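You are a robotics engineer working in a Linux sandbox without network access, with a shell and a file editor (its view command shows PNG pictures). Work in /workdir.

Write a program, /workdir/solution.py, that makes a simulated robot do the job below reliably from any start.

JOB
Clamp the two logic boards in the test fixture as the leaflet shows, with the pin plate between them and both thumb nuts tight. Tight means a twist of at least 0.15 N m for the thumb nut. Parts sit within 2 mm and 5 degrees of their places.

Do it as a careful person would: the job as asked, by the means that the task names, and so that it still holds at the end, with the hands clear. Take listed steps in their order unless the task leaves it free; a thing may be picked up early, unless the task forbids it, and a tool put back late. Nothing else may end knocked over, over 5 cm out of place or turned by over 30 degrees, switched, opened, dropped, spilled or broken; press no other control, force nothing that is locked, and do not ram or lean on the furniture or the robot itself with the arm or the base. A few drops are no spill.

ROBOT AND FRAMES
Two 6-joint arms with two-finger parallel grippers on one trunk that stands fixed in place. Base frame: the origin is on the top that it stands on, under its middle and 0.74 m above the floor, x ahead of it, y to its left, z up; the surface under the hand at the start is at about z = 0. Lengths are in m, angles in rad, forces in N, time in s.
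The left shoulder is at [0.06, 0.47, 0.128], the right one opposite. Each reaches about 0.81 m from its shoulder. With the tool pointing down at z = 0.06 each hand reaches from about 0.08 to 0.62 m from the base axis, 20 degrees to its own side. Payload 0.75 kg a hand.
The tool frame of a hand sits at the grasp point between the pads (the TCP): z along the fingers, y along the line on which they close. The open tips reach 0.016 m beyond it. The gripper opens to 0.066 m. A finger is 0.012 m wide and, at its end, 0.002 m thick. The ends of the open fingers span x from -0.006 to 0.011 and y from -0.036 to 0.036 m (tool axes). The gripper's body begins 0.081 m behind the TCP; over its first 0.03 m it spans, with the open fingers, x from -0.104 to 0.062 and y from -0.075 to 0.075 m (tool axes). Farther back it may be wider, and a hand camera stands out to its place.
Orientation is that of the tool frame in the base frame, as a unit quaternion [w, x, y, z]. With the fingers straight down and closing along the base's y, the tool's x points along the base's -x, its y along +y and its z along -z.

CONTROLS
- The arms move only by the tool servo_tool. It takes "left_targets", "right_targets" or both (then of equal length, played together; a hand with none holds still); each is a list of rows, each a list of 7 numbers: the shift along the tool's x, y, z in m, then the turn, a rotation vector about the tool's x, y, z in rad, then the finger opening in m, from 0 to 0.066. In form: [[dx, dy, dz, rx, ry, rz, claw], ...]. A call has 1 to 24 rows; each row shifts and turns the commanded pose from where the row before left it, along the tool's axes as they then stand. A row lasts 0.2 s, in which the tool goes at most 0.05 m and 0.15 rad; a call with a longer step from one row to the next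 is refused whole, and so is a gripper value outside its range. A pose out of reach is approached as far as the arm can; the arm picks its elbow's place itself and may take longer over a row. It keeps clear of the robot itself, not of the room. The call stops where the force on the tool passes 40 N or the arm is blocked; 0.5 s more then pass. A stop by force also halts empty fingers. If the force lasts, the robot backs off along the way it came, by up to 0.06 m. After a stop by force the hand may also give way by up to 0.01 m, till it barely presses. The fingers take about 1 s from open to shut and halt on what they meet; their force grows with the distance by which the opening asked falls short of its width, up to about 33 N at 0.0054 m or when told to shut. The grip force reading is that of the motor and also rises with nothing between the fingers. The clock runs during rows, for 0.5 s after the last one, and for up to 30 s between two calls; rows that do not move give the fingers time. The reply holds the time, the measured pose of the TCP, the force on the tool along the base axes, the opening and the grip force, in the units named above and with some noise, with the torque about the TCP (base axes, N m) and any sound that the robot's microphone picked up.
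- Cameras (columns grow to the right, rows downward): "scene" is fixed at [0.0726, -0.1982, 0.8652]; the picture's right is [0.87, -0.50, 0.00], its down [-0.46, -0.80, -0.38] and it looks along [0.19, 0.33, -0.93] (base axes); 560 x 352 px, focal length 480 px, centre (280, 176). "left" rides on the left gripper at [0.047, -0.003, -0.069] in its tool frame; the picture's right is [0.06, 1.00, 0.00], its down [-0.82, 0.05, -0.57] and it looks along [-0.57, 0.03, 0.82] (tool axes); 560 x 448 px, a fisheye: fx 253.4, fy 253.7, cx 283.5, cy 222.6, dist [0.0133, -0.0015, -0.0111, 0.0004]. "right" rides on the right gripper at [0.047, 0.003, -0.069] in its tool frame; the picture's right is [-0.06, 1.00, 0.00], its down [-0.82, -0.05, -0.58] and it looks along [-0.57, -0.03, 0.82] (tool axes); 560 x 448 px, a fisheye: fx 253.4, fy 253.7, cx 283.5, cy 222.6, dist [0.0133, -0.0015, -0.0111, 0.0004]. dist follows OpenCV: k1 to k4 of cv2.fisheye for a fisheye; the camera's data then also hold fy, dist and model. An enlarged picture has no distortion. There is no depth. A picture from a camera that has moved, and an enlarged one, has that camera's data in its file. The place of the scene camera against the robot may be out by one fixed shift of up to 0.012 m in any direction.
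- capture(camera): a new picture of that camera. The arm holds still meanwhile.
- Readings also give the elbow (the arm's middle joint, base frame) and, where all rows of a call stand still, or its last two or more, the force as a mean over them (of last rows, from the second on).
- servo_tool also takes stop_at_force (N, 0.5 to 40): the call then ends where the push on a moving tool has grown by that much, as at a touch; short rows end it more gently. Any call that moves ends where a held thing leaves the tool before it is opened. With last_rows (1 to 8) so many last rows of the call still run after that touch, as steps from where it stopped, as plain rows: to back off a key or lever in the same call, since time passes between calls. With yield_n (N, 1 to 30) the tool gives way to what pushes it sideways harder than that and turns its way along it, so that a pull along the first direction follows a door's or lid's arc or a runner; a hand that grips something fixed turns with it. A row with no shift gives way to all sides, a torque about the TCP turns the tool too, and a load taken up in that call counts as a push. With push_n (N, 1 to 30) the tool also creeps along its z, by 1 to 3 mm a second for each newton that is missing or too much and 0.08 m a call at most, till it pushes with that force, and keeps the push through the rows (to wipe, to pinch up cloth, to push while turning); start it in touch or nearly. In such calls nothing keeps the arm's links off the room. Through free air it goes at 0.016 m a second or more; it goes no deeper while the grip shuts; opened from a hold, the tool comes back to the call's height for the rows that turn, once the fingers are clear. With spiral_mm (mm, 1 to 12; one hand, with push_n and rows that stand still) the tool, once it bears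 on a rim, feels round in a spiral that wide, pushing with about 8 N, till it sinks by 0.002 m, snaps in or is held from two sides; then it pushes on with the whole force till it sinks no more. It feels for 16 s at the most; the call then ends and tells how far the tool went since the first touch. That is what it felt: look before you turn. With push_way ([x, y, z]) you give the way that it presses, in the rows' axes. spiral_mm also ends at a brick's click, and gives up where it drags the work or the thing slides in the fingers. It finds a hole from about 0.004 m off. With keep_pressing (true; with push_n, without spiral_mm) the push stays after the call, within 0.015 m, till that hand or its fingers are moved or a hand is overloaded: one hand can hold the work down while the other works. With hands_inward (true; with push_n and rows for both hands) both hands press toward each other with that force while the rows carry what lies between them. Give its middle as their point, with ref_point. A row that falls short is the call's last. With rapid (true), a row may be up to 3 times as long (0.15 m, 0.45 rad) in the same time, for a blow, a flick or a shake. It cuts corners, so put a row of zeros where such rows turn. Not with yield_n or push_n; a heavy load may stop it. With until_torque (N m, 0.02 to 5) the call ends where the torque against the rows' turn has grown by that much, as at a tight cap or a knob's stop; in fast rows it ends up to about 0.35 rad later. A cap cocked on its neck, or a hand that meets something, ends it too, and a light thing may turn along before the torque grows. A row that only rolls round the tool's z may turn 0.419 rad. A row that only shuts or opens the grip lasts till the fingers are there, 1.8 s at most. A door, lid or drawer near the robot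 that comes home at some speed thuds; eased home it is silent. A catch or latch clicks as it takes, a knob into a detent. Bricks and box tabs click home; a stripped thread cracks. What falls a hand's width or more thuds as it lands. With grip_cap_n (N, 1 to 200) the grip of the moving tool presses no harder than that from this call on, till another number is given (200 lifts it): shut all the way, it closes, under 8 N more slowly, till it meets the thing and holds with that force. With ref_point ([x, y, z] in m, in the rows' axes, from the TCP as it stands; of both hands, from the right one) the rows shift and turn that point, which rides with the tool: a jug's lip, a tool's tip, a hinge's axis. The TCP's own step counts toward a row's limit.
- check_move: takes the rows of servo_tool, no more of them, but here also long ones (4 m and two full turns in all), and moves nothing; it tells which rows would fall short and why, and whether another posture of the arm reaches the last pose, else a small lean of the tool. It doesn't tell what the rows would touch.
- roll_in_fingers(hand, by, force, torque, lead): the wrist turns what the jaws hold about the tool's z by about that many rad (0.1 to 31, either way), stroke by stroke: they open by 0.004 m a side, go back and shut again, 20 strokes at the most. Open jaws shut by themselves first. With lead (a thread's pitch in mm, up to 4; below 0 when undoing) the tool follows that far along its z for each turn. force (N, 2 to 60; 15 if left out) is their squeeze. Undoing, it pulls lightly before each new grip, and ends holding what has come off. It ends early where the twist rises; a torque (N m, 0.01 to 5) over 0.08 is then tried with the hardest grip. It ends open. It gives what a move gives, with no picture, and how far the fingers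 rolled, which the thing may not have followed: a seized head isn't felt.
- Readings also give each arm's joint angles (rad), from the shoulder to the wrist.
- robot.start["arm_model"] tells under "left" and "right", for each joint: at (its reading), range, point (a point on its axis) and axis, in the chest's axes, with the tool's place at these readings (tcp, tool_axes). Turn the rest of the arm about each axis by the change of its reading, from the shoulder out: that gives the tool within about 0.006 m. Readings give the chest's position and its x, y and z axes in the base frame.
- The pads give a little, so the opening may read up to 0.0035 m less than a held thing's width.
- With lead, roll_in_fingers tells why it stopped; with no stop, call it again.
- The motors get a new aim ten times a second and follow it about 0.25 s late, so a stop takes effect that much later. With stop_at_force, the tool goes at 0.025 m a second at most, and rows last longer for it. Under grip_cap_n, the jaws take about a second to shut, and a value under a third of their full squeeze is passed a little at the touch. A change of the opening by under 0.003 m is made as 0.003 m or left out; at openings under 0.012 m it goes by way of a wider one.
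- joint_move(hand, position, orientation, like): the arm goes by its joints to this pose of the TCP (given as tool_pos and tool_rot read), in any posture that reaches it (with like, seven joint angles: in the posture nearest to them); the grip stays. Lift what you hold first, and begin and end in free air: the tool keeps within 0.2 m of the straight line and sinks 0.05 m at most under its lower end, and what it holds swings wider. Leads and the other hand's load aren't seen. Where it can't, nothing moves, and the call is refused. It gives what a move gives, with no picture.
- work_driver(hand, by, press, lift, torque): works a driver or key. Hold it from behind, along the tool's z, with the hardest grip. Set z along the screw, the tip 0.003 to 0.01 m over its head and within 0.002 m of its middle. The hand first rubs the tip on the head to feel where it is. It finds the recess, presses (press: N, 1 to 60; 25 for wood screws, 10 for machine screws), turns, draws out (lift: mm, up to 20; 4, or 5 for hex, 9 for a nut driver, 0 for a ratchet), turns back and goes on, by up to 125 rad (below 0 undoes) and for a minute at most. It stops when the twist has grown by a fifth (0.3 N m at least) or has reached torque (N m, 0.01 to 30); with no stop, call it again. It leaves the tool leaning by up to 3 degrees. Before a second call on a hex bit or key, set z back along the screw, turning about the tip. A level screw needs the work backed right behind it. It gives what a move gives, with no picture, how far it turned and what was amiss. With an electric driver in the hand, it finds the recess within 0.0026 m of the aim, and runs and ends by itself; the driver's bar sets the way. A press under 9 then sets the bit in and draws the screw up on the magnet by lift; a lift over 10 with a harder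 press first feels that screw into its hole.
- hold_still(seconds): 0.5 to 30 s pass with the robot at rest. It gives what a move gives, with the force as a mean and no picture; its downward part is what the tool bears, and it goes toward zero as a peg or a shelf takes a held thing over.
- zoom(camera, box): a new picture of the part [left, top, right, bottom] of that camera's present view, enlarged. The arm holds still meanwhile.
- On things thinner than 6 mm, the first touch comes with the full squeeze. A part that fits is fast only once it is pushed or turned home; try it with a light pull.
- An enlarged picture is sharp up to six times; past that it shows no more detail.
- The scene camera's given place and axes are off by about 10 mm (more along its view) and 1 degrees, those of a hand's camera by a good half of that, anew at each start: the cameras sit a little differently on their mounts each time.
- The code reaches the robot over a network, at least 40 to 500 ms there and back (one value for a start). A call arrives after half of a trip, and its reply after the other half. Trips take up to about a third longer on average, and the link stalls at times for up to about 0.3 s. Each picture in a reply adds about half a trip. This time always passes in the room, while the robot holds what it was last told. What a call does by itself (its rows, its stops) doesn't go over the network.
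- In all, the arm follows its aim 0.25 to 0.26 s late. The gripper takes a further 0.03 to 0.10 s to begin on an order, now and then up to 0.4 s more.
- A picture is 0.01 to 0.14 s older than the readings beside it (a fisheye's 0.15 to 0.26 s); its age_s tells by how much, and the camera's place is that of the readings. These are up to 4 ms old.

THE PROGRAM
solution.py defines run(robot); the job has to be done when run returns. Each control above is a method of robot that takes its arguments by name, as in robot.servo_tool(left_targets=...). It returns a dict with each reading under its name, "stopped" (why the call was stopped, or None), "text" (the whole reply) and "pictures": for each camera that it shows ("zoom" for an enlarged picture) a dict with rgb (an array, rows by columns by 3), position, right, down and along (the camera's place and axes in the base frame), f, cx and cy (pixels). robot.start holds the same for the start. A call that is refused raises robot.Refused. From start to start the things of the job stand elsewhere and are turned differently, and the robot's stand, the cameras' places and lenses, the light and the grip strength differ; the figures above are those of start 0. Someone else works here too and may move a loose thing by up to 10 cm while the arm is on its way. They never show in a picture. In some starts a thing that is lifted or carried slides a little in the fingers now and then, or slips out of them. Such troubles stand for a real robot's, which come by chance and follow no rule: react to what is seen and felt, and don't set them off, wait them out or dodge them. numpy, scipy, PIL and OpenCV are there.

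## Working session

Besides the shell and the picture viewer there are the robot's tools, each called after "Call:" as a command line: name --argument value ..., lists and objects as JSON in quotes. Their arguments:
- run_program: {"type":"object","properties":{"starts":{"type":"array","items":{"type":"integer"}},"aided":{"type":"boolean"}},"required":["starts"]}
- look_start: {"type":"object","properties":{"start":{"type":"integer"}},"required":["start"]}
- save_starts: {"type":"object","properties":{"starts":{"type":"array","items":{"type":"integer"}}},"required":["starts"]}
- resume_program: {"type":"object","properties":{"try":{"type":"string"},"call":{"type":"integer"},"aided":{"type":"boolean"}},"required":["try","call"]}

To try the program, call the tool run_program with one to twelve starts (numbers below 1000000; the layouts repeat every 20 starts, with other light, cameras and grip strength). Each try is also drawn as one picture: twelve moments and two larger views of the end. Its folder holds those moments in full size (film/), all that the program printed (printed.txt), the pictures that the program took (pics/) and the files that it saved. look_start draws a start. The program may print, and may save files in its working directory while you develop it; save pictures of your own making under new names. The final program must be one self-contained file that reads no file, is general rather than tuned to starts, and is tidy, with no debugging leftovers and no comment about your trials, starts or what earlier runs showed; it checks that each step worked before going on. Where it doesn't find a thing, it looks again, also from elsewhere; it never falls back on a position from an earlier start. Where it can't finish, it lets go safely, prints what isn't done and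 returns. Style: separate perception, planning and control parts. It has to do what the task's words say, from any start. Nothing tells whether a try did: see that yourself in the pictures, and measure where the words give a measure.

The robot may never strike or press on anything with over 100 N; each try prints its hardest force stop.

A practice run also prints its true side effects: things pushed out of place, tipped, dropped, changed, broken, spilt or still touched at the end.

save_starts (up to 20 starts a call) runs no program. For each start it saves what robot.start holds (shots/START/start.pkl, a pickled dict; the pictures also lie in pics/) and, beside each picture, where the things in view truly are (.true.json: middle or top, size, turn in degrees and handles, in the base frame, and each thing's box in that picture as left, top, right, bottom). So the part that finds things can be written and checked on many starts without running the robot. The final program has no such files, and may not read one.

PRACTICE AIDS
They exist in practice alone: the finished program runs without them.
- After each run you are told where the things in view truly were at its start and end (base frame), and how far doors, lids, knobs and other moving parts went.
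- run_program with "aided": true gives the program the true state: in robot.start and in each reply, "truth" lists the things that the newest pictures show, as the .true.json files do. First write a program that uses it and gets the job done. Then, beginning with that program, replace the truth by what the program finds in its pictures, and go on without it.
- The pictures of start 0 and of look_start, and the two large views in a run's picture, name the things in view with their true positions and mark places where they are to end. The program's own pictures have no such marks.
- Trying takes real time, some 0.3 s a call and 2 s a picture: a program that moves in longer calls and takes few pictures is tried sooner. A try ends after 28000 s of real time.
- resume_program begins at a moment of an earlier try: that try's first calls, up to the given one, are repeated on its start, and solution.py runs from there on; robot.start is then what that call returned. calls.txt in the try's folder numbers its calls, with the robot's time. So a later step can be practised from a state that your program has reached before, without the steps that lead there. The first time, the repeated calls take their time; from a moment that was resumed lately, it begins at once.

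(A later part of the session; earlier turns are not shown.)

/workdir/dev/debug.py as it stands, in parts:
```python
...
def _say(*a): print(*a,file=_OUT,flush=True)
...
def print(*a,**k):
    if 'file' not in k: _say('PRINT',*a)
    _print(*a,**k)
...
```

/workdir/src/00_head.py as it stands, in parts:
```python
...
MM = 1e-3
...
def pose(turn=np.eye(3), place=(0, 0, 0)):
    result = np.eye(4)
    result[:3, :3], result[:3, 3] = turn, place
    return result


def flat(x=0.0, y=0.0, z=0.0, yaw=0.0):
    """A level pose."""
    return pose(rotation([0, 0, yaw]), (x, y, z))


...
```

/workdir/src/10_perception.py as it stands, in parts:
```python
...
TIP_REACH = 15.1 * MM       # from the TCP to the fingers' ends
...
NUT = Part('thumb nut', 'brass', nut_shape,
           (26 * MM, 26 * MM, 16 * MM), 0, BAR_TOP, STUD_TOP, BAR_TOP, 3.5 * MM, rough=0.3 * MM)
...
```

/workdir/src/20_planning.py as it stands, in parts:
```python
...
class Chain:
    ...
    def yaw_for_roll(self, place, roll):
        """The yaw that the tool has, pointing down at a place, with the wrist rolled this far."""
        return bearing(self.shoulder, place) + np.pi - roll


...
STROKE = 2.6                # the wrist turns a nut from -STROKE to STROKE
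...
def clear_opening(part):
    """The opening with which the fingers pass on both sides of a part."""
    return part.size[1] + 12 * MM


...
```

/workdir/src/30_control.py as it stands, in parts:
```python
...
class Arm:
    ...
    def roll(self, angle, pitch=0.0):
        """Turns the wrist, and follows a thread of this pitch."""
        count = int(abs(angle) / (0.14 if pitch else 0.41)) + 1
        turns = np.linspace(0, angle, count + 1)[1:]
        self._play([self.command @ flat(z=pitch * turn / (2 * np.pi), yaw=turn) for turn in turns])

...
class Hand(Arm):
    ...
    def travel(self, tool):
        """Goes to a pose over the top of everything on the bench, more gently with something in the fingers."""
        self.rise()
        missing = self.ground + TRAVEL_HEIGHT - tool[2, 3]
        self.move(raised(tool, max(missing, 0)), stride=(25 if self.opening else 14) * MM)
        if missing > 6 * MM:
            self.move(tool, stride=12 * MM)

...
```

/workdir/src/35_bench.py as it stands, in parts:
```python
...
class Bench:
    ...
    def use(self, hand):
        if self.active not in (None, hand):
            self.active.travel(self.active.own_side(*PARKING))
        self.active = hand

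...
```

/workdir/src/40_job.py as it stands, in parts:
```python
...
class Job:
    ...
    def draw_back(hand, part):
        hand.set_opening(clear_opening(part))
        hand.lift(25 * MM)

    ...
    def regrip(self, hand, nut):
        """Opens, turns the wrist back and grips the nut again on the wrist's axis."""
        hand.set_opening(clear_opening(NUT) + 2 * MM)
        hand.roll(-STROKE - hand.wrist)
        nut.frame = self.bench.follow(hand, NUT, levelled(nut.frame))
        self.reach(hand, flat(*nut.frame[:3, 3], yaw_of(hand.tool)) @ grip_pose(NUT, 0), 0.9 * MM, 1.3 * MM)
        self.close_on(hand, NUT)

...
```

```bash
cd /workdir && cat src/35_bench.py src/40_job.py
```

```text
# ======================================================================================
# The bench: looking for things and keeping track of them
# ======================================================================================

BENCH = ((0.0, 0.58), (-0.44, 0.44))
# Places of the left hand, each with the angle by which it looks back toward the trunk.
VANTAGES = ((0.26, 0.10, 0.29, 0), (0.22, 0.16, 0.22, 25), (0.32, 0.22, 0.20, 15), (0.27, 0.0, 0.19, 15),
            (0.33, 0.12, 0.27, 0))
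WORK_DEPTH = 0.14       # ahead of the fixture; beyond it, a drawing on the leaflet could pass for a part
PARKING = (0.34, 0.33, 0.25, 0)
FIXTURE_CORNERS = np.array([(x * 64 * MM, y * 38 * MM, DECK) for x, y in product((-1, 1), repeat=2)])
FINGER_SPACE = np.array(list(product((-20, 20), (-48, 48), (-20, 20)))) * MM
WANTED = {GREEN: 1, PLATE: 1, BLUE: 1, BAR: 1, NUT: 2}


class Bench:
    """What is known of the things. One hand at a time works over them; the other is parked."""

    def __init__(self, hands):
        self.hands = hands
        self.active = None
        self.loose = []         # things that lie about, in the map of the hand that saw them last
        self.placed = []        # things that are in place, in the fixture's frame

    def use(self, hand):
        if self.active not in (None, hand):
            self.active.travel(self.active.own_side(*PARKING))
        self.active = hand

    def lying(self, part):
        return [thing for thing in self.loose if thing.part is part]

    def lacking(self, part):
        return WANTED[part] - sum(thing.part is part for thing in self.loose + self.placed)

    def vantages(self, hand):
        """Takes a hand from one overview to the next."""
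        self.use(hand)
        for place in VANTAGES:
            hand.opening = FULL_OPENING
            hand.travel(hand.own_side(*place))
            yield hand.look()

    def survey(self, hand):
        """Finds where the hand's camera sits, the fixture and the loose parts."""
        for view in self.vantages(hand):
            fingers = find_tool(hand.look(transform(hand.tool, FINGER_SPACE)), hand.mount, hand.width)
            if fingers.holds():
                hand.mount = fingers.frame
                if self._find_fixture(hand, view):
                    self._note_parts(hand, view)
                    if self._study_fixture(hand):
                        return
        raise Trouble(f'the {hand.side} hand does not see the fixture')

    def search(self, part):
        """Looks round until at least one loose part of this kind is known."""
        for hand in sorted(self.hands, key=lambda hand: hand is not self.active):
            if not self.lying(part):
                for view in self.vantages(hand):
                    self._note_parts(hand, view)
                    if self.lying(part):
                        break
        if not self.lying(part):
            raise Trouble(f'the {part.name} is nowhere to be seen')

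    def search_fixture(self, hand):
        """Finds the fixture anew, and passes on to the other hand how it has moved."""
        before = hand.fixture
        if not any(self._find_fixture(hand, view) for view in self.vantages(hand)):
            raise Trouble('the fixture is nowhere to be seen')
        if apart(before, hand.fixture) > 12 * MM:
            for other in self.hands:
                if other is not hand:
                    other.fixture = other.fixture @ inverse(before) @ hand.fixture

    def _find_fixture(self, hand, view):
        """Finds the fixture in an overview, by its block or by the flat part that lies on top."""
        top = topmost(self.placed) or BLOCK
        height = hand.ground + top.seat
        for patch in spot(view, inverse(hand.camera) @ flat(z=height), top, BENCH)[:6]:
            close = hand.look(transform(raised(patch, hand.ground), 1.2 * FIXTURE_CORNERS))
            guess = inverse(hand.camera) @ raised(patch, height)
            if top is BLOCK:
                fit = acquire_fixture(close, guess)
            else:
                fit = find_part(close, top, guess)
                if fit is None:
                    continue
                frame = facing(top, hand.camera @ fit.frame, hand.fixture) @ flat(z=-top.seat)
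                fit = track_fixture(close, hand.lettering, inverse(hand.camera) @ frame, self.placed, 1 * DEG)
            if fit.holds(30):
                hand.level_by(fit.frame)
                return True
        return False

    def _study_fixture(self, hand):
        """Measures the bare fixture from where the hand will work, and learns its lettering."""
        over = hand.fixture @ flat(z=TRAVEL_HEIGHT - TIP_REACH + 4 * MM)
        hand.travel(min((over @ grip for grip, _, _ in ways_to_place(hand, GREEN, [flat()])),
                        key=lambda tool: strain(hand, [tool]) + tilt_of(tool @ POINTING_DOWN)))
        view = hand.look(transform(hand.fixture, FIXTURE_CORNERS))
        guess = inverse(hand.camera) @ hand.fixture
        for patch in spot(view, guess, BLOCK, ((-0.06, 0.06), (-0.05, 0.05))):
            fit = acquire_fixture(view, guess @ patch)
            if fit.holds():
                hand.level_by(fit.frame)
                hand.lettering = Lettering(view, fit.frame)
                return True
        return False

    def _note_parts(self, hand, view):
        height = hand.ground + 6 * MM
        for part in WANTED:
            for patch in spot(view, inverse(hand.camera) @ flat(z=height), part, BENCH)[:7]:
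                guess = raised(patch, height)
                if self.lacking(part) and not self._is_known(hand, part, guess):
                    frame = self.identify(hand, part, guess)
                    if frame is not None and not self._is_known(hand, part, frame):
                        self.loose.append(Thing(part, frame))

    def _is_known(self, hand, part, frame):
        known = [thing.frame for thing in self.lying(part)]
        known += [hand.fixture @ thing.frame for thing in self.placed if thing.part is part]
        return any(apart(frame, other) < 22 * MM for other in known)

    def identify(self, hand, part, guess):
        """The pose of a part that lies at about this place, or None."""
        view = hand.look(transform(guess, hull(part, 16 * MM)))
        fit = find_part(view, part, inverse(hand.camera) @ levelled(guess))
        if fit is None:
            return None
        frame = facing(part, hand.camera @ fit.frame, guess)
        if frame[0, 3] > hand.fixture[0, 3] + WORK_DEPTH:
            share, height, tilt = 0.85, 12 * MM, 10 * DEG
        else:
            share, height, tilt = 0.65, (80 if apart(frame, hand.fixture) < 100 * MM else 32) * MM, 60 * DEG
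        likely = fit.share > share and -25 * MM < frame[2, 3] - hand.ground < height and tilt_of(frame) < tilt
        return frame if likely else None

    @staticmethod
    def follow(hand, part, frame):
        """Measures a part whose pose is nearly known."""
        fit = fit_part(hand.look(transform(frame, hull(part, 8 * MM))), part, [inverse(hand.camera) @ frame])
        if not fit.holds():
            raise Trouble(f'lost sight of the {part.name}')
        return hand.camera @ fit.frame

    def sight(self, hand, part, frame):
        """Measures a part that is on or over the fixture, and the fixture from the same place."""
        seen = inverse(hand.camera) @ self.follow(hand, part, frame)
        view = hand.look(transform(hand.fixture, FIXTURE_CORNERS))
        view.hide(transform(seen, hull(part, 0.5 * MM)))
        fit = track_fixture(view, hand.lettering, inverse(hand.camera) @ hand.fixture, self.placed, hand.lean_doubt)
        just_measured = np.linalg.norm(gap(hand.levelled_at, hand.reading)[:3]) < 40 * MM
        if fit.holds(25):
            hand.level_by(fit.frame)
        elif fit.in_view > 40 or not just_measured:
            raise FixtureLost('lost sight of the fixture')
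        return hand.camera @ seen
# ======================================================================================
# The job
# ======================================================================================

ATTEMPTS = 12
TOUCH = 3.0             # N
PITCH = 1.0 * MM
THREAD_START = STUD_TOP - 3.3 * MM
RUN_DOWN_TWIST = 0.10   # N m; a nut that resists this much has met the bar
TIGHT_TWIST = 0.15      # N m
AIMED_TWIST = 0.23      # N m


class Job:
    def __init__(self, robot):
        self.hands = [Hand(robot, side) for side in ('right', 'left')]
        self.bench = Bench(self.hands)
        self.tried = []         # the plans that were begun for the present step
        self.home = None        # where the part of this step last lay level
        self.held = None        # its pose in the tool's frame while it is carried
        self.to_do = [GREEN, PLATE, BLUE, BAR, NUT, NUT]

    def run(self):
        try:
            for hand in self.hands:
                hand.jump(hand.own_side(*PARKING))
            for hand in self.hands:
                self.bench.survey(hand)
            while self.to_do:
                self.persist(self.to_do[0])
                self.to_do.pop(0)
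        except Trouble as trouble:
            print(f'Gave up: {trouble}. Not done:', ', '.join(part.name for part in self.to_do))
        else:
            print('Done: the boards are clamped and both thumb nuts are tight.')
        self.clear_hands()

    def persist(self, part):
        """Does one step of the leaflet, starting it afresh whenever something goes wrong."""
        self.tried, self.home, fixture_lost = [], None, False
        for _ in range(ATTEMPTS):
            try:
                self.let_go()
                if fixture_lost:
                    self.bench.search_fixture(self.bench.active)
                    fixture_lost = False
                return self.mount_part(part) if part.turns else self.mount_nut()
            except Trouble as trouble:
                print(f'{part.name}: {trouble}')
                fixture_lost |= isinstance(trouble, FixtureLost)
        raise Trouble(f'the {part.name} would not go on')

    def clear_hands(self):
        for step in (self.let_go, lambda: self.bench.use(None)):
            try:
                step()
            except Trouble as trouble:
                print(f'While clearing the hands: {trouble}')

    def let_go(self):
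        """Puts down what is carried, frees the fingers and lifts the hand clear."""
        hand = self.bench.active
        if hand is None:
            return
        if self.held is not None and self.grips(hand, self.tried[-1].thing.part):
            self.put_down(self.tried[-1])
        self.held = None
        if hand.opening == 0 and hand.width > 2 * MM:
            hand.set_opening(min(hand.width + 10 * MM, FULL_OPENING))
        hand.rise()

    # ----------------------------------------------------------------------------------
    # Taking and placing
    # ----------------------------------------------------------------------------------

    @staticmethod
    def grips(hand, part):
        return hand.opening == 0 and 0.8 * part.size[1] < hand.width < part.size[1] + 2 * MM

    def close_on(self, hand, part):
        hand.set_opening(0)
        if not self.grips(hand, part):
            raise Trouble('the fingers did not close on it')

    @staticmethod
    def reach(hand, tool, sideways, upward):
        hand.settle(tool, sideways, upward)
        if hand.blocked:
            raise Trouble('something is in the way')

    def approach(self, part, places):
        """Brings a hand over a loose part, and gives a plan that suits how the part lies now."""
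        for _ in range(6):
            self.bench.search(part)
            plan = choose_plan(self.hands, self.bench.lying(part), places, self.bench.loose, self.tried)
            hand, thing, expected = plan.hand, plan.thing, plan.thing.frame
            self.bench.use(hand)
            hand.opening = FULL_OPENING
            over = levelled(expected) @ plan.grip
            hand.travel(raised(over, max(hand.ground + TRAVEL_HEIGHT - over[2, 3], 40 * MM)))
            thing.frame = self.bench.identify(hand, part, expected)
            if thing.frame is None:
                self.bench.loose.remove(thing)
            elif apart(thing.frame, expected) < 20 * MM and np.linalg.norm(gap(expected, thing.frame)[3:]) < 15 * DEG:
                self.tried.append(plan)
                return plan
        raise Trouble('it does not stay where it was seen')

    def take(self, plan):
        """Grips a loose part, lifts it a little and measures how it lies in the fingers."""
        hand, thing, part = plan.hand, plan.thing, plan.thing.part
        self.bench.loose.remove(thing)
        hand.opening = clear_opening(part)
        hover = max(middle_of(part, thing.frame)[2] + part.size[2] / 2 + 8 * MM, hand.ground + DECK + 4 * MM)
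        base = gripped_as(part, thing.frame)
        self.reach(hand, base @ flat(z=hover - base[2, 3] - part.grip_height) @ plan.grip, 2 * MM, 3 * MM)
        thing.frame = self.bench.follow(hand, part, thing.frame)
        if self.home is None or (tilt_of(thing.frame) < 6 * DEG and thing.frame[2, 3] < hand.ground + 14 * MM):
            self.home = levelled(thing.frame)
        if not self.straddle(plan):
            self.drag_clear(plan)
            raise Trouble('there was no room for the fingers')
        self.close_on(hand, part)
        self.held = inverse(hand.tool) @ thing.frame
        self.held[1, 3] -= middle_of(part, self.held)[1]
        hand.lift(15 * MM)
        self.held = inverse(hand.tool) @ self.bench.follow(hand, part, hand.tool @ self.held)
        if tilt_of(plan.grip @ self.held) > 8 * DEG or (plan.grip @ self.held)[2, 3] < -8 * MM:
            raise Trouble('it sits badly in the fingers')

    @staticmethod
    def straddle(plan):
        """Lowers the fingers on both sides of a part, closer to it if they meet something. Tells whether they got there."""
        hand, part = plan.hand, plan.thing.part
        base = gripped_as(part, plan.thing.frame)
        tool = base @ plan.grip
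        beside = tool @ flat(z=min(part.grip_height - 2 * MM, 0))
        if hand.lower(beside @ flat(z=-3 * MM)):
            hand.settle(beside, (1.2 if part.turns else 0.7) * MM, 1.2 * MM)
            if not hand.blocked and hand.lower(tool):
                return True
        hand.opening = part.size[1] + 3 * MM
        hand.lower(tool)
        return transform(inverse(base) @ hand.tool, (0, 0, TIP_REACH))[2] < 0.6 * part.size[2]

    def drag_clear(self, plan):
        """Sets the shut fingers on a part and draws it away from its neighbours."""
        hand, thing, part = plan.hand, plan.thing, plan.thing.part
        hand.rise()
        hand.set_opening(0)
        on_top = levelled(thing.frame) @ flat(z=part.size[2] - part.grip_height) @ plan.grip
        hand.travel(raised(on_top, DECK))
        hand.lower(raised(on_top, -5 * MM))
        hand.move(way_out(thing, hand.fixture, self.bench.loose) @ hand.tool, stride=4 * MM, free=False)
        hand.lift(15 * MM)

    def put_down(self, plan):
        """Sets the carried part down where it last lay level, or else where it was taken."""
        hand, thing, part = plan.hand, plan.thing, plan.thing.part
        place = facing(part, self.home, thing.frame)
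        if np.isinf(strain(hand, [release_pose(plan, self.held, raised(place, rise)) for rise in (0, TRAVEL_HEIGHT)])):
            place = levelled(thing.frame)
        tool = release_pose(plan, self.held, place)
        overhang = place[2, 3] - transform(tool @ self.held, hull(part))[:, 2].min()
        hand.travel(tool @ flat(z=-overhang - 7 * MM))
        hand.lower(tool)
        self.bench.loose.append(Thing(part, place))

    def thread_on(self, plan, lowest):
        """Brings the carried part over its pins or studs and down them, to about this height."""
        hand, part = plan.hand, plan.thing.part

        def tool_at(height, aside=0.0):
            return hand.fixture @ flat(y=aside, z=height) @ plan.goal @ inverse(self.held)

        # From straight above, the bar would hide the fixture.
        hand.travel(tool_at(part.guide_top + (16 if part.turns else 30) * MM, 20 * MM * (part is BAR)))
        for _ in range(30):
            if not self.grips(hand, part):
                raise Trouble('it slipped out of the fingers')
            frame = self.bench.sight(hand, part, hand.tool @ self.held)
            self.held = inverse(hand.tool) @ frame
            relative = plan.from_goal(frame)
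            height, off = relative[2, 3], misplacement(part, relative)
            floor = max(lowest, part.ledge + 1.5 * MM + TIP_REACH - (tool_at(0)[2, 3] - hand.ground))
            if height < floor + 1.2 * MM and off < 1.5 * MM:
                self.held = None
                return frame
            if hand.pressing > TOUCH and height < part.guide_top + 3 * MM:
                hand.lift(2.5 * MM)
                hand.settle(tool_at(height + 2.5 * MM), 0.5 * MM, 1.5 * MM, free=height > part.guide_top - 1 * MM)
            elif height > part.guide_top + 8 * MM or (height > part.guide_top and off > 0.9 * MM):
                self.reach(hand, tool_at(part.guide_top + 3.5 * MM), 0.6 * MM, 1.5 * MM)
            else:
                step = height - 5 * MM if height < part.guide_top - 1 * MM else part.guide_top - 3.5 * MM
                hand.move(tool_at(max(step, floor - 0.5 * MM)), stride=3 * MM, free=False)
        raise Trouble('it does not go down its guides')

    @staticmethod
    def draw_back(hand, part):
        hand.set_opening(clear_opening(part))
        hand.lift(25 * MM)

    def mount_part(self, part):
        plan = self.approach(part, [flat()])
        hand, seat = plan.hand, raised(plan.goal, part.seat)
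        if is_seated(part, plan.from_goal(plan.thing.frame)):
            self.bench.loose.remove(plan.thing)
        else:
            self.take(plan)
            self.thread_on(plan, part.seat + 0.5 * MM)
            self.draw_back(hand, part)
            hand.set_opening(FULL_OPENING)
        frame = self.bench.sight(hand, part, hand.fixture @ seat)
        if not is_seated(part, plan.from_goal(frame)):
            self.bench.loose.append(Thing(part, frame))
            raise Trouble('it is not on its seat')
        self.bench.placed.append(Thing(part, seat))

    # ----------------------------------------------------------------------------------
    # The thumb nuts
    # ----------------------------------------------------------------------------------

    def mount_nut(self):
        """Starts a nut on a free stud, or goes on with one that is started, and screws it tight."""
        studs = [flat(x=side * STUD_X * MM) for side in (-1, 1)]
        free = [stud for stud in studs if not any(apart(stud, thing.frame) < 10 * MM for thing in self.bench.placed)]
        plan = self.approach(NUT, free)
        hand, nut = plan.hand, plan.thing
        if is_threaded(NUT, plan.from_goal(nut.frame)):
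            nut.frame = self.bench.sight(hand, NUT, nut.frame)
            self.regrip(hand, nut)
        else:
            self.take(plan)
            nut.frame = self.thread_on(plan, THREAD_START)
            self.bench.loose.append(nut)
        self.tighten(hand, nut, self.run_down(hand, nut))
        self.bench.loose.remove(nut)
        self.bench.placed.append(Thing(NUT, raised(plan.goal, NUT.seat)))
        self.draw_back(hand, NUT)

    def regrip(self, hand, nut):
        """Opens, turns the wrist back and grips the nut again on the wrist's axis."""
        hand.set_opening(clear_opening(NUT) + 2 * MM)
        hand.roll(-STROKE - hand.wrist)
        nut.frame = self.bench.follow(hand, NUT, levelled(nut.frame))
        self.reach(hand, flat(*nut.frame[:3, 3], yaw_of(hand.tool)) @ grip_pose(NUT, 0), 0.9 * MM, 1.3 * MM)
        self.close_on(hand, NUT)

    def run_down(self, hand, nut):
        """Turns the nut until it meets the bar. Gives the twist that it takes while it runs free."""
        def clearance():
            return nut.frame[2, 3] - hand.ground - NUT.seat

        drags = []
        for _ in range(14):
            step, resists = 0.26 if clearance() < 3 * MM else 1.3, False
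            while hand.wrist < STROKE - 0.1 and not resists:
                hand.roll(min(step, STROKE - hand.wrist), PITCH)
                resists = hand.twists_over(RUN_DOWN_TWIST)
                drags.append(min(hand.twist, 0.05))
            self.regrip(hand, nut)
            if resists and clearance() < 2 * MM:
                return np.median(drags)
        raise Trouble('it does not run down the stud')

    def tighten(self, hand, nut, drag):
        """Turns on in small steps, with a fresh grip whenever the fingers begin to slip."""
        peaks = []
        for _ in range(5):
            start, width, peak = hand.tool, hand.width, 0.0
            for _ in range(14):
                hand.roll(0.05)
                peak = max(peak, hand.twist - drag)
                if peak > AIMED_TWIST or apart(start, hand.tool) > 1.5 * MM or hand.width < width - 1.5 * MM:
                    break
            peaks.append(peak)
            if sum(peak > AIMED_TWIST for peak in peaks) == 2:
                break
            self.regrip(hand, nut)
        if sorted(peaks)[-2] < TIGHT_TWIST + 0.02:
            raise Trouble('it does not come tight')


def run(robot):
    Job(robot).run()
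```

```bash
cd /workdir && cat dev/inject.py dev/build.sh dev/tight.sh dev/tr.sh dev/debug.py; ls runs | tail -30; dev/tight.sh runs/028* | tail -60
```

```text
# ---- development: lets each part fall once ----
_PHASES=('top','mid')
_DROPPED=set()
_thread_on=Job.thread_on
def _thread_on2(s,plan,lowest):
    hand,part=plan.hand,plan.thing.part
    key=len(s.to_do)
    if key in _DROPPED: return _thread_on(s,plan,lowest)
    _DROPPED.add(key)
    rng=np.random.default_rng(int(abs(s.hands[0].robot.start['left_tool_pos'][0])*1e4)+key)
    phase=rng.choice(_PHASES);_say('INJECT',part.name,phase)
    def at(h,dx=0,dy=0): return hand.fixture@flat(dx,dy,h)@plan.goal@inverse(s.held)
    if phase=='top': hand.rise()
    elif phase=='mid':
        hand.rise();t=at(part.guide_top+16*MM);t=raised(t,max(hand.ground+TRAVEL_HEIGHT-t[2,3],0))
        steps=hand.chain.path(hand.joints,hand.as_read(t),25*MM);k=max(1,int(len(steps)*rng.uniform(.15,.8)))
        rows=[];c=hand.command
        for j,q in enumerate(steps):
            st=np.round(difference(c,hand._aim(q))/ROW_RESOLUTION)*ROW_RESOLUTION;c=c@nudge(st);rows.append([*st.tolist(),0 if j<k else part.size[1]+8*MM])
        hand._read(hand.robot.servo_tool(**{hand.side+'_targets':rows[:24]}));hand.command=hand.reading;hand.command_known=False
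    elif phase=='over': hand.travel(at(part.guide_top+(16 if part.turns else 30)*MM,0,20*MM*(part is BAR)))
    elif phase=='low': hand.travel(at(part.guide_top+6*MM))
    hand.set_opening(part.size[1]+8*MM);hand.robot.hold_still(seconds=1);hand.set_opening(0)
    raise Trouble('INJECTED drop '+phase)
Job.thread_on=_thread_on2
#!/bin/bash
# usage: build.sh [extra files appended]
cd /workdir
python3 - "$@" <<'PY'
import sys,glob
parts=[open(f).read().strip('\n') for f in sorted(glob.glob('src/[0-9]*.py'))+sys.argv[1:]]
open('solution.py','w').write('\n\n\n'.join(parts)+'\n')
PY
python3 -m py_compile solution.py && rm -rf __pycache__
#!/bin/bash
# per run: the twist at the end of each tightening grip (steps in brackets)
for d in "$@"; do python3 - $d <<'PY'
import sys,re
out=[];n=0;last=None;pk=0;gs=[]
for l in open(sys.argv[1]+'/trace.txt'):
    m=re.search(r'tighten roll 0.05 .*twist ([-\d.]+)',l)
    if m: n+=1;pk=max(pk,float(m[1]));continue
    if n and 'opening' in l: out.append(f'{pk:.2f}({n})');n=0;pk=0
    if 'draw_back/lift' in l and out and out[-1]!='|': out.append('|')
    m=re.search(r'opening \(0,\) -> 2[3-6]\S+ g ([\d.]+)',l)
    if m: gs.append(float(m[1]))
    if 'PRINT' in l and 'tight' in l and 'Done' not in l: out.append('FAIL')
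print(sys.argv[1][5:],'g',sorted(gs)[len(gs)//2] if gs else None,' '.join(out))
PY
done
#!/bin/bash
sed -e 's/fit_part//; s/track_fixture/TF/; s/thread_on/T/; s/ logic board//; s/pressure //; s/thumb //;s/  */ /g; s/\[ /[/g' /workdir/runs/$1/trace.txt
# ---- development logger (not part of the final program) ----
import pickle as _pickle, traceback as _tb, inspect as _inspect
_LOG=[];_PICS=[];_N=[0];_OUT=open('trace.txt','w')
np.set_printoptions(suppress=True,precision=1,linewidth=200)
def _say(*a): print(*a,file=_OUT,flush=True)
def _d6(a,b): return difference(a,b)/np.repeat([MM,DEG],3)
def _where(): return '/'.join(f.function for f in _inspect.stack(0)[2:7][::-1] if not f.function.startswith(('_','<','w_','persist','move','mount')))
_REPLAY=None
_CALLS=[];_MOVES=[]
def _pack(r): return {**{k:v for k,v in r.items() if k not in('pictures','truth')},'pictures':{c:{**{k:v for k,v in p.items() if k!='rgb'},'png':cv2.imencode('.png',np.asarray(p['rgb'],np.uint8))[1]} for c,p in r.get('pictures',{}).items()}}
def _unpack(r): return {**r,'pictures':{c:{**p,'rgb':cv2.imdecode(p['png'],1)} for c,p in r['pictures'].items()}}
class _Proxy:
    def __init__(s,r):
        s.r=r;s.Refused=r.Refused;s.old=[]
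        if _REPLAY:
            calls=_pickle.load(open(f'/workdir/runs/{_REPLAY[0]}/log.pkl','rb'))[2];s.start=_unpack(calls[0][2]);s.old=calls[1:_REPLAY[1]+1]
        else: s.start=r.start
        _CALLS.append(('start',{},_pack(s.start)))
    def __getattr__(s,n):
        def w_(**k):
            if s.old:
                e=s.old.pop(0);assert e[0]==n,(e[0],n,_N[0]);out=_unpack(e[2])
                if not s.old: _say('=========== live')
            else:
                try: out=getattr(s.r,n)(**k)
                except s.Refused as e: _say('REFUSED',n,e);raise
            _N[0]+=1;_CALLS.append((n,k,_pack(out)))
            extra=[l for l in out['text'].split('\n') if not l.startswith(('chest','left_','right_','clock','left joints','right joints'))]
            if n not in('servo_tool','zoom','capture','joint_move'):
                h=k.get('hand','left');_say(f'[{_N[0]}]',n,k,'->',extra,[out.get(h+x) for x in('_tool_pos','_ft_force','_moment','_grip_width','_joint angles')],out.get('clock'))
            elif n in('servo_tool','joint_move') and extra: _say(f'[{_N[0]}]  TEXT',extra)
            return out
        return w_
_vi=View.__init__
def _view_init(s,picture,gain):
    _vi(s,picture,gain);s.k=len(_PICS);s.call=_N[0]
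    ps=_CALLS[-1][2]['pictures'];_PICS.append((next((p for p in ps.values() if np.array_equal(p['position'],picture['position'])),None),gain))
View.__init__=_view_init
def _wrap(name):
    f=globals()[name]
    def w_(view,*a,**k):
        hid=cv2.imencode('.png',view.hidden)[1];out=f(view,*a,**k)
        args=[x.name if isinstance(x,Part) else [(p.part.name,p.frame) for p in x] if isinstance(x,(list,tuple)) and len(x) and isinstance(x[0],Thing) else list(x) if isinstance(x,list) else x.patches if isinstance(x,Lettering) else x for x in a]
        guess=a[1][0] if name=='fit_part' else next(x for x in a if isinstance(x,np.ndarray))
        _LOG.append((name,view.k,hid,args,k,(out.frame,out.support,out.share),_where()))
        _say(f'  #{len(_LOG)-1} pic{view.k}@{view.call} {_where()}:{name} {args[0] if name=="fit_part" else ""} {_d6(guess,out.frame)} n={out.support} share={out.share:.2f}')
        return out
    globals()[name]=w_
for _n in ('fit_part','track_fixture','acquire_fixture','find_tool'): _wrap(_n)
_go=Arm.go
def _go2(s,target,*a,**k):
    r0=s.reading;q0=s.joints
    try:
        _go(s,target,*a,**k);_MOVES.append((s.side,_where(),q0,s.chain.solve(target),s.chain.follow(s.command,s.joints),s.joints,np.hypot(*(s.reading[:2,3]-s.chain.shoulder[:2])),s.reading,target,k.get('free',True),s.force))
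    finally: _say(f'[{_N[0]}] {s.side[0]} {_where()} step {gap(r0,target)[:3]*1e3} miss {gap(target,s.reading)[:3]*1e3} F {s.force} p {s.pressing:.1f} w {s.width*1e3:.1f}')
Arm.go=_go2
_so=Arm.set_opening
def _so2(s,*a,**k):
    _so(s,*a,**k);_say(f'[{_N[0]}] {s.side[0]} opening {a} -> {s.width*1e3:.1f} g {_CALLS[-1][2][s.side+"_grasp_force"]} F {s.force}')
Arm.set_opening=_so2
_sight=Bench.sight
def _sight2(s,hand,part,*a,**k):
    f=_sight(s,hand,part,*a,**k);rel=inverse(hand.fixture)@f
    _say(f'  == {part.name} in fixture {rel[:3,3]*1e3} tilt {rel[:2,2]/DEG} yaw {yaw_of(rel)/DEG:.1f} | fixture {hand.fixture[:3,3]*1e3} {yaw_of(hand.fixture)/DEG:.1f} lean {rotation_vector(hand.lean)/DEG} | in hand {(inverse(hand.tool)@f)[:3,3]*1e3}')
    return f
Bench.sight=_sight2
_roll=Arm.roll
def _roll2(s,angle,*a,**k):
    out=_roll(s,angle,*a,**k)
    _say(f'[{_N[0]}] {s.side[0]} {_where()} roll {angle:.2f} -> q6 {s.wrist:.2f} twist {s.twist:.3f} pos {s.reading[:3,3]*1e3} F {s.force} w {s.width*1e3:.1f}');return out
Arm.roll=_roll2
_follow=Bench.follow
def _follow2(s,hand,part,*a,**k):
    f=_follow(hand,part,*a,**k);rel=inverse(hand.fixture)@f
    if 'sight' not in _where(): _say(f'  -- {part.name} in fixture {rel[:3,3]*1e3} tilt {rel[:2,2]/DEG} | in hand {(inverse(hand.tool)@f)[:3,3]*1e3}')
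    return f
Bench.follow=_follow2
_print=print
def print(*a,**k):
    if 'file' not in k: _say('PRINT',*a)
    _print(*a,**k)
_run=run
def run(robot):
    try: _run(_Proxy(robot))
    except BaseException: _say(_tb.format_exc());raise
    finally: _pickle.dump((_PICS,_LOG,_CALLS,_MOVES),open('log.pkl','wb'))
024_start13
024_start16
024_start17
025_start13
025_start17
025_start18
026_start1
026_start13
026_start18
026_start19
027_start1
027_start13
027_start17
027_start19
027_start2
027_start3
027_start80
027_start81
028_start104
028_start105
028_start106
028_start107
028_start108
028_start109
028_start110
028_start111
028_start112
028_start114
028_start115
028_start118
028_start104 g 27.9 0.29(6) 0.27(6) | 0.27(10) 0.28(1) |
028_start105 g 20.9 0.28(9) 0.25(13) 0.27(12) | 0.27(14) 0.27(3) |
028_start106 g 24.1 0.32(3) 0.30(3) | 0.33(6) 0.28(6) |
028_start107 g 33.0 0.31(4) 0.29(2) | 0.26(5) 0.29(7) |
028_start108 g 33.1 0.31(6) 0.33(7) | 0.32(6) 0.28(5) |
028_start109 g 29.0 0.26(9) 0.30(1) | 0.30(6) 0.26(6) |
028_start110 g 21.1 0.30(5) 0.28(6) | 0.28(5) 0.28(5) |
028_start111 g 33.0 0.26(3) 0.28(2) | 0.33(4) 0.38(5) |
028_start112 g 29.0 0.31(1) 0.32(9) | 0.30(9) 0.30(1) |
028_start114 g 33.2 0.29(7) 0.34(8) | 0.29(1) 0.28(8) |
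028_start115 g 32.9 0.29(1) 0.29(1) | 0.28(2) 0.32(1) |
028_start118 g 26.1 0.33(1) 0.28(1) | 0.29(8) 0.27(9) |
```

```bash
cd /workdir && cat > dev/recheck.py <<'EOF'
# ---- development: after the job, feel the first nut again ----
_mount_nut=Job.mount_nut
_NUTS=[]
_tighten=Job.tighten
def _tighten2(s,hand,nut,drag):
    _tighten(s,hand,nut,drag);_NUTS.append((hand,nut,drag))
Job.tighten=_tighten2
def _mount_nut2(s):
    _mount_nut(s)
    if len(s.to_do)==1:
        hand,nut,drag=_NUTS[0]
        _say('RECHECK')
        s.bench.use(hand);hand.opening=clear_opening(NUT)+2*MM
        yaw=hand.chain.yaw_for_roll(nut.frame[:3,3],-STROKE)
        hand.travel(flat(*nut.frame[:3,3],yaw)@flat(z=25*MM)@pose(np.diag([1.,-1.,-1.]))@pose(place=(0,0,-TIP_REACH-NUT.grip_height)))
        s.regrip(hand,nut)
        tw=[]
        for _ in range(8):
            hand.roll(0.05);tw.append(round(hand.twist-drag,2))
            if tw[-1]>0.23: break
        print('RECHECK first nut',tw)
        s.draw_back(hand,NUT)
Job.mount_nut=_mount_nut2
EOF
dev/build.sh dev/debug.py dev/inject.py dev/recheck.py; ls start0/pics; ls pics | head -50
```

```text
000_left.json
000_left.png
000_right.json
000_right.png
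000_scene.json
000_scene.png
a.png
a7_1.png
a7_3.png
a7b.png
b.png
m0.png
m1.png
```

Call:
run_program --starts '[13,18,19,1]'

```text
start 13: the program ran to its end; ended at 275 s after 153 calls; force stops 1, the hardest at 40 N; side effects: none; picture: runs/029_start13/film.png
truly, at the start (base frame, m): green logic board middle [0.185, 0.175, 0.016], turned -104.0 degrees; pin plate middle [0.172, -0.12, 0.017], turned -69.0 degrees; blue logic board middle [0.272, -0.125, 0.016], turned -12.0 degrees; pressure bar middle [0.27, 0.195, 0.018], turned -81.0 degrees; thumb nut middle [0.3, 0.06, 0.014], turned 90.0 degrees; thumb nut middle [0.316, 0.001, 0.014], turned -115.0 degrees; test fixture leaflet middle [0.486, 0.057, 0.133], turned -94.0 degrees; test fixture middle [0.205, 0.025, 0.035], turned -90.0 degrees; grey job board middle [0.23, 0.025, 0.007], turned -90.0 degrees
truly, at the end (base frame, m): green logic board middle [0.184, 0.086, 0.028], turned -109.0 degrees; pin plate middle [0.172, -0.12, 0.017], turned -69.0 degrees; blue logic board middle [0.272, -0.125, 0.016], turned -12.0 degrees; pressure bar middle [0.27, 0.195, 0.018], turned -81.0 degrees; thumb nut middle [0.3, 0.06, 0.014], turned 90.0 degrees; thumb nut middle [0.316, 0.001, 0.014], turned -115.0 degrees; pencil middle [0.553, -0.369, 0.089], turned -29.0 degrees; pen middle [0.556, -0.4, 0.075], turned 29.0 degrees; marker pen middle [0.583, -0.368, 0.072], turned 17.0 degrees; pen middle [0.579, -0.413, 0.075], turned 91.0 degrees; pen middle [0.605, -0.371, 0.075], turned -152.0 degrees; pencil middle [0.608, -0.4, 0.089], turned 150.0 degrees; pen pot middle [0.581, -0.385, 0.049], turned -90.0 degrees; test fixture leaflet middle [0.486, 0.057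, 0.133], turned -94.0 degrees; duct tape middle [0.55, -0.51, 0.024], turned -90.0 degrees; tissue box middle [0.55, 0.555, 0.085], turned -82.0 degrees
green logic board: INJECTED drop mid
green logic board: something is in the way
green logic board: something is in the way
green logic board: something is in the way
green logic board: something is in the way
green logic board: something is in the way
green logic board: something is in the way
green logic board: something is in the way
green logic board: there was no room for the fingers
green logic board: something is in the way
green logic board: the left arm stopped in row 8 (left hand): the force on the tool passed its limit at 40 N (the readings are from after the stop); the commanded pose is now the measured one
green logic board: something is in the way
Gave up: the green logic board would not go on. Not done: green logic board, pin plate, blue logic board, pressure bar, thumb nut, thumb nut

start 18: the program ran to its end; ended at 1047 s after 705 calls; force stops 0; side effects: none; picture: runs/029_start18/film.png
truly, at the start (base frame, m): green logic board middle [0.135, 0.175, 0.016], turned -104.0 degrees; pin plate middle [0.122, -0.12, 0.017], turned -69.0 degrees; blue logic board middle [0.222, -0.125, 0.016], turned -12.0 degrees; pressure bar middle [0.22, 0.195, 0.018], turned -81.0 degrees; thumb nut middle [0.262, 0.053, 0.014], turned 110.0 degrees; thumb nut middle [0.25, -0.01, 0.014], turned 90.0 degrees; test fixture leaflet middle [0.441, 0.043, 0.133], turned -96.0 degrees; test fixture middle [0.155, 0.025, 0.035], turned -90.0 degrees; grey job board middle [0.18, 0.025, 0.007], turned -90.0 degrees; pen middle [0.506, -0.4, 0.075], turned 29.0 degrees
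truly, at the end (base frame, m): pin plate middle [0.155, 0.026, 0.041], turned -91.0 degrees; blue logic board middle [0.154, 0.025, 0.045], turned -91.0 degrees; pressure bar middle [0.155, 0.026, 0.051], turned 89.0 degrees; thumb nut middle [0.155, 0.078, 0.063], turned -110.0 degrees; thumb nut middle [0.154, -0.026, 0.063], turned -76.0 degrees; pencil middle [0.503, -0.369, 0.089], turned -29.0 degrees; pen middle [0.506, -0.4, 0.075], turned 29.0 degrees; marker pen middle [0.533, -0.368, 0.072], turned 17.0 degrees; pen middle [0.529, -0.413, 0.075], turned 91.0 degrees; pen middle [0.555, -0.371, 0.075], turned -152.0 degrees; pencil middle [0.558, -0.4, 0.089], turned 150.0 degrees; pen pot middle [0.531, -0.385, 0.049], turned -90.0 degrees; tissue box middle [0.5, 0.555, 0.085], turned -82.0 degrees; duct tape middle [0.5, -0.51, 0.024], turned -90.0 degrees; test fixture leaflet middle [0.441, 0.043, 0.133], turned -96.0 degrees; grey job board middle [0.18, 0.025, 0.007], turned -90.0 degrees
green logic board: INJECTED drop mid
pin plate: INJECTED drop mid
blue logic board: INJECTED drop top
pressure bar: INJECTED drop mid
thumb nut: INJECTED drop top
thumb nut: INJECTED drop mid
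RECHECK first nut [np.float64(0.25)]
Done: the boards are clamped and both thumb nuts are tight.

start 19: the program ran to its end; ended at 609 s after 432 calls; force stops 0; side effects: none; picture: runs/029_start19/film.png
truly, at the start (base frame, m): green logic board middle [0.185, 0.125, 0.016], turned -104.0 degrees; pin plate middle [0.172, -0.17, 0.017], turned -69.0 degrees; blue logic board middle [0.272, -0.175, 0.016], turned -12.0 degrees; pressure bar middle [0.27, 0.145, 0.018], turned -81.0 degrees; thumb nut middle [0.292, 0.036, 0.014], turned -130.0 degrees; thumb nut middle [0.286, -0.088, 0.014], turned -161.0 degrees; test fixture leaflet middle [0.488, -0.088, 0.133], turned -89.0 degrees; test fixture middle [0.205, -0.025, 0.035], turned -90.0 degrees; grey job board middle [0.23, -0.025, 0.007], turned -90.0 degrees; pencil middle [0.553, -0.419, 0.089], turned -29.0 degrees; pen middle [0.556, -0.45, 0.075], turned 29.0 degrees; pen pot middle [0.581, -0.435, 0.049], turned -90.0 degrees; pen middle [0.579, -0.463, 0.075], turned 91.0 degrees; pencil middle [0.608, -0.45, 0.089], turned 150.0 degrees
truly, at the end (base frame, m): green logic board middle [0.205, -0.025, 0.036], turned -89.0 degrees; pin plate middle [0.153, -0.094, 0.02], turned -69.0 degrees; blue logic board middle [0.272, -0.175, 0.016], turned -12.0 degrees; pressure bar middle [0.27, 0.145, 0.018], turned -81.0 degrees; thumb nut middle [0.292, 0.036, 0.014], turned -130.0 degrees; thumb nut middle [0.286, -0.088, 0.014], turned -161.0 degrees; pencil middle [0.553, -0.419, 0.089], turned -29.0 degrees; pen middle [0.556, -0.45, 0.075], turned 29.0 degrees; marker pen middle [0.583, -0.418, 0.072], turned 17.0 degrees; test fixture leaflet middle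 [0.488, -0.088, 0.133], turned -89.0 degrees; pen middle [0.579, -0.463, 0.075], turned 91.0 degrees; pen middle [0.605, -0.421, 0.075], turned -152.0 degrees; tissue box middle [0.55, 0.505, 0.085], turned -82.0 degrees; pencil middle [0.608, -0.45, 0.089], turned 150.0 degrees; pen pot middle [0.581, -0.435, 0.049], turned -90.0 degrees; duct tape middle [0.55, -0.56, 0.024], turned -90.0 degrees
green logic board: INJECTED drop top
pin plate: INJECTED drop mid
pin plate: the pin plate is nowhere to be seen
pin plate: the pin plate is nowhere to be seen
pin plate: the pin plate is nowhere to be seen
pin plate: the pin plate is nowhere to be seen
pin plate: the pin plate is nowhere to be seen
pin plate: the pin plate is nowhere to be seen
pin plate: the pin plate is nowhere to be seen
pin plate: the pin plate is nowhere to be seen
pin plate: the pin plate is nowhere to be seen
pin plate: the pin plate is nowhere to be seen
pin plate: the pin plate is nowhere to be seen
Gave up: the pin plate would not go on. Not done: pin plate, blue logic board, pressure bar, thumb nut, thumb nut

start 1: the program ran to its end; ended at 689 s after 550 calls; force stops 0; side effects: none; picture: runs/029_start1/film.png
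truly, at the start (base frame, m): green logic board middle [0.185, 0.125, 0.016], turned -104.0 degrees; pin plate middle [0.172, -0.17, 0.017], turned -69.0 degrees; blue logic board middle [0.272, -0.175, 0.016], turned -12.0 degrees; pressure bar middle [0.27, 0.145, 0.018], turned -81.0 degrees; thumb nut middle [0.287, 0.01, 0.014], turned 124.0 degrees; thumb nut middle [0.3, -0.06, 0.014], turned 90.0 degrees; test fixture leaflet middle [0.477, -0.108, 0.133], turned -92.0 degrees; test fixture middle [0.205, -0.025, 0.035], turned -90.0 degrees; grey job board middle [0.23, -0.025, 0.007], turned -90.0 degrees; pencil middle [0.553, -0.419, 0.089], turned -29.0 degrees; pen middle [0.556, -0.45, 0.075], turned 29.0 degrees; marker pen middle [0.583, -0.418, 0.072], turned 17.0 degrees; pen middle [0.605, -0.421, 0.075], turned -152.0 degrees
truly, at the end (base frame, m): pin plate middle [0.205, -0.025, 0.041], turned -90.0 degrees; blue logic board middle [0.204, -0.025, 0.045], turned -90.0 degrees; pressure bar middle [0.204, -0.024, 0.052], turned -90.0 degrees; thumb nut middle [0.205, 0.027, 0.063], turned -164.0 degrees; thumb nut middle [0.267, -0.066, 0.014], turned 111.0 degrees; pencil middle [0.553, -0.419, 0.089], turned -29.0 degrees; pen middle [0.556, -0.45, 0.075], turned 29.0 degrees; test fixture leaflet middle [0.477, -0.108, 0.133], turned -92.0 degrees; marker pen middle [0.583, -0.418, 0.072], turned 17.0 degrees; pen middle [0.58, -0.462, 0.075], turned 91.0 degrees; tissue box middle [0.55, 0.505, 0.085], turned -82.0 degrees; pen middle [0.605, -0.421, 0.075], turned -152.0 degrees; pencil middle [0.608, -0.45, 0.089], turned 150.0 degrees; pen pot middle [0.581, -0.434, 0.049], turned -90.0 degrees; duct tape middle [0.55, -0.56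, 0.024], turned -90.0 degrees; test fixture middle [0.205, -0.025, 0.035], turned -90.0 degrees
green logic board: INJECTED drop mid
pin plate: INJECTED drop top
blue logic board: INJECTED drop top
pressure bar: INJECTED drop top
thumb nut: INJECTED drop mid
thumb nut: the left arm stopped in row 6 (left hand): the held thing left the tool; the commanded pose is now the measured one
thumb nut: INJECTED drop top
thumb nut: a pose is out of reach
thumb nut: a pose is out of reach
thumb nut: a pose is out of reach
thumb nut: a pose is out of reach
thumb nut: a pose is out of reach
thumb nut: a pose is out of reach
thumb nut: a pose is out of reach
thumb nut: a pose is out of reach
thumb nut: a pose is out of reach
thumb nut: a pose is out of reach
thumb nut: a pose is out of reach
Gave up: the thumb nut would not go on. Not done: thumb nut
```

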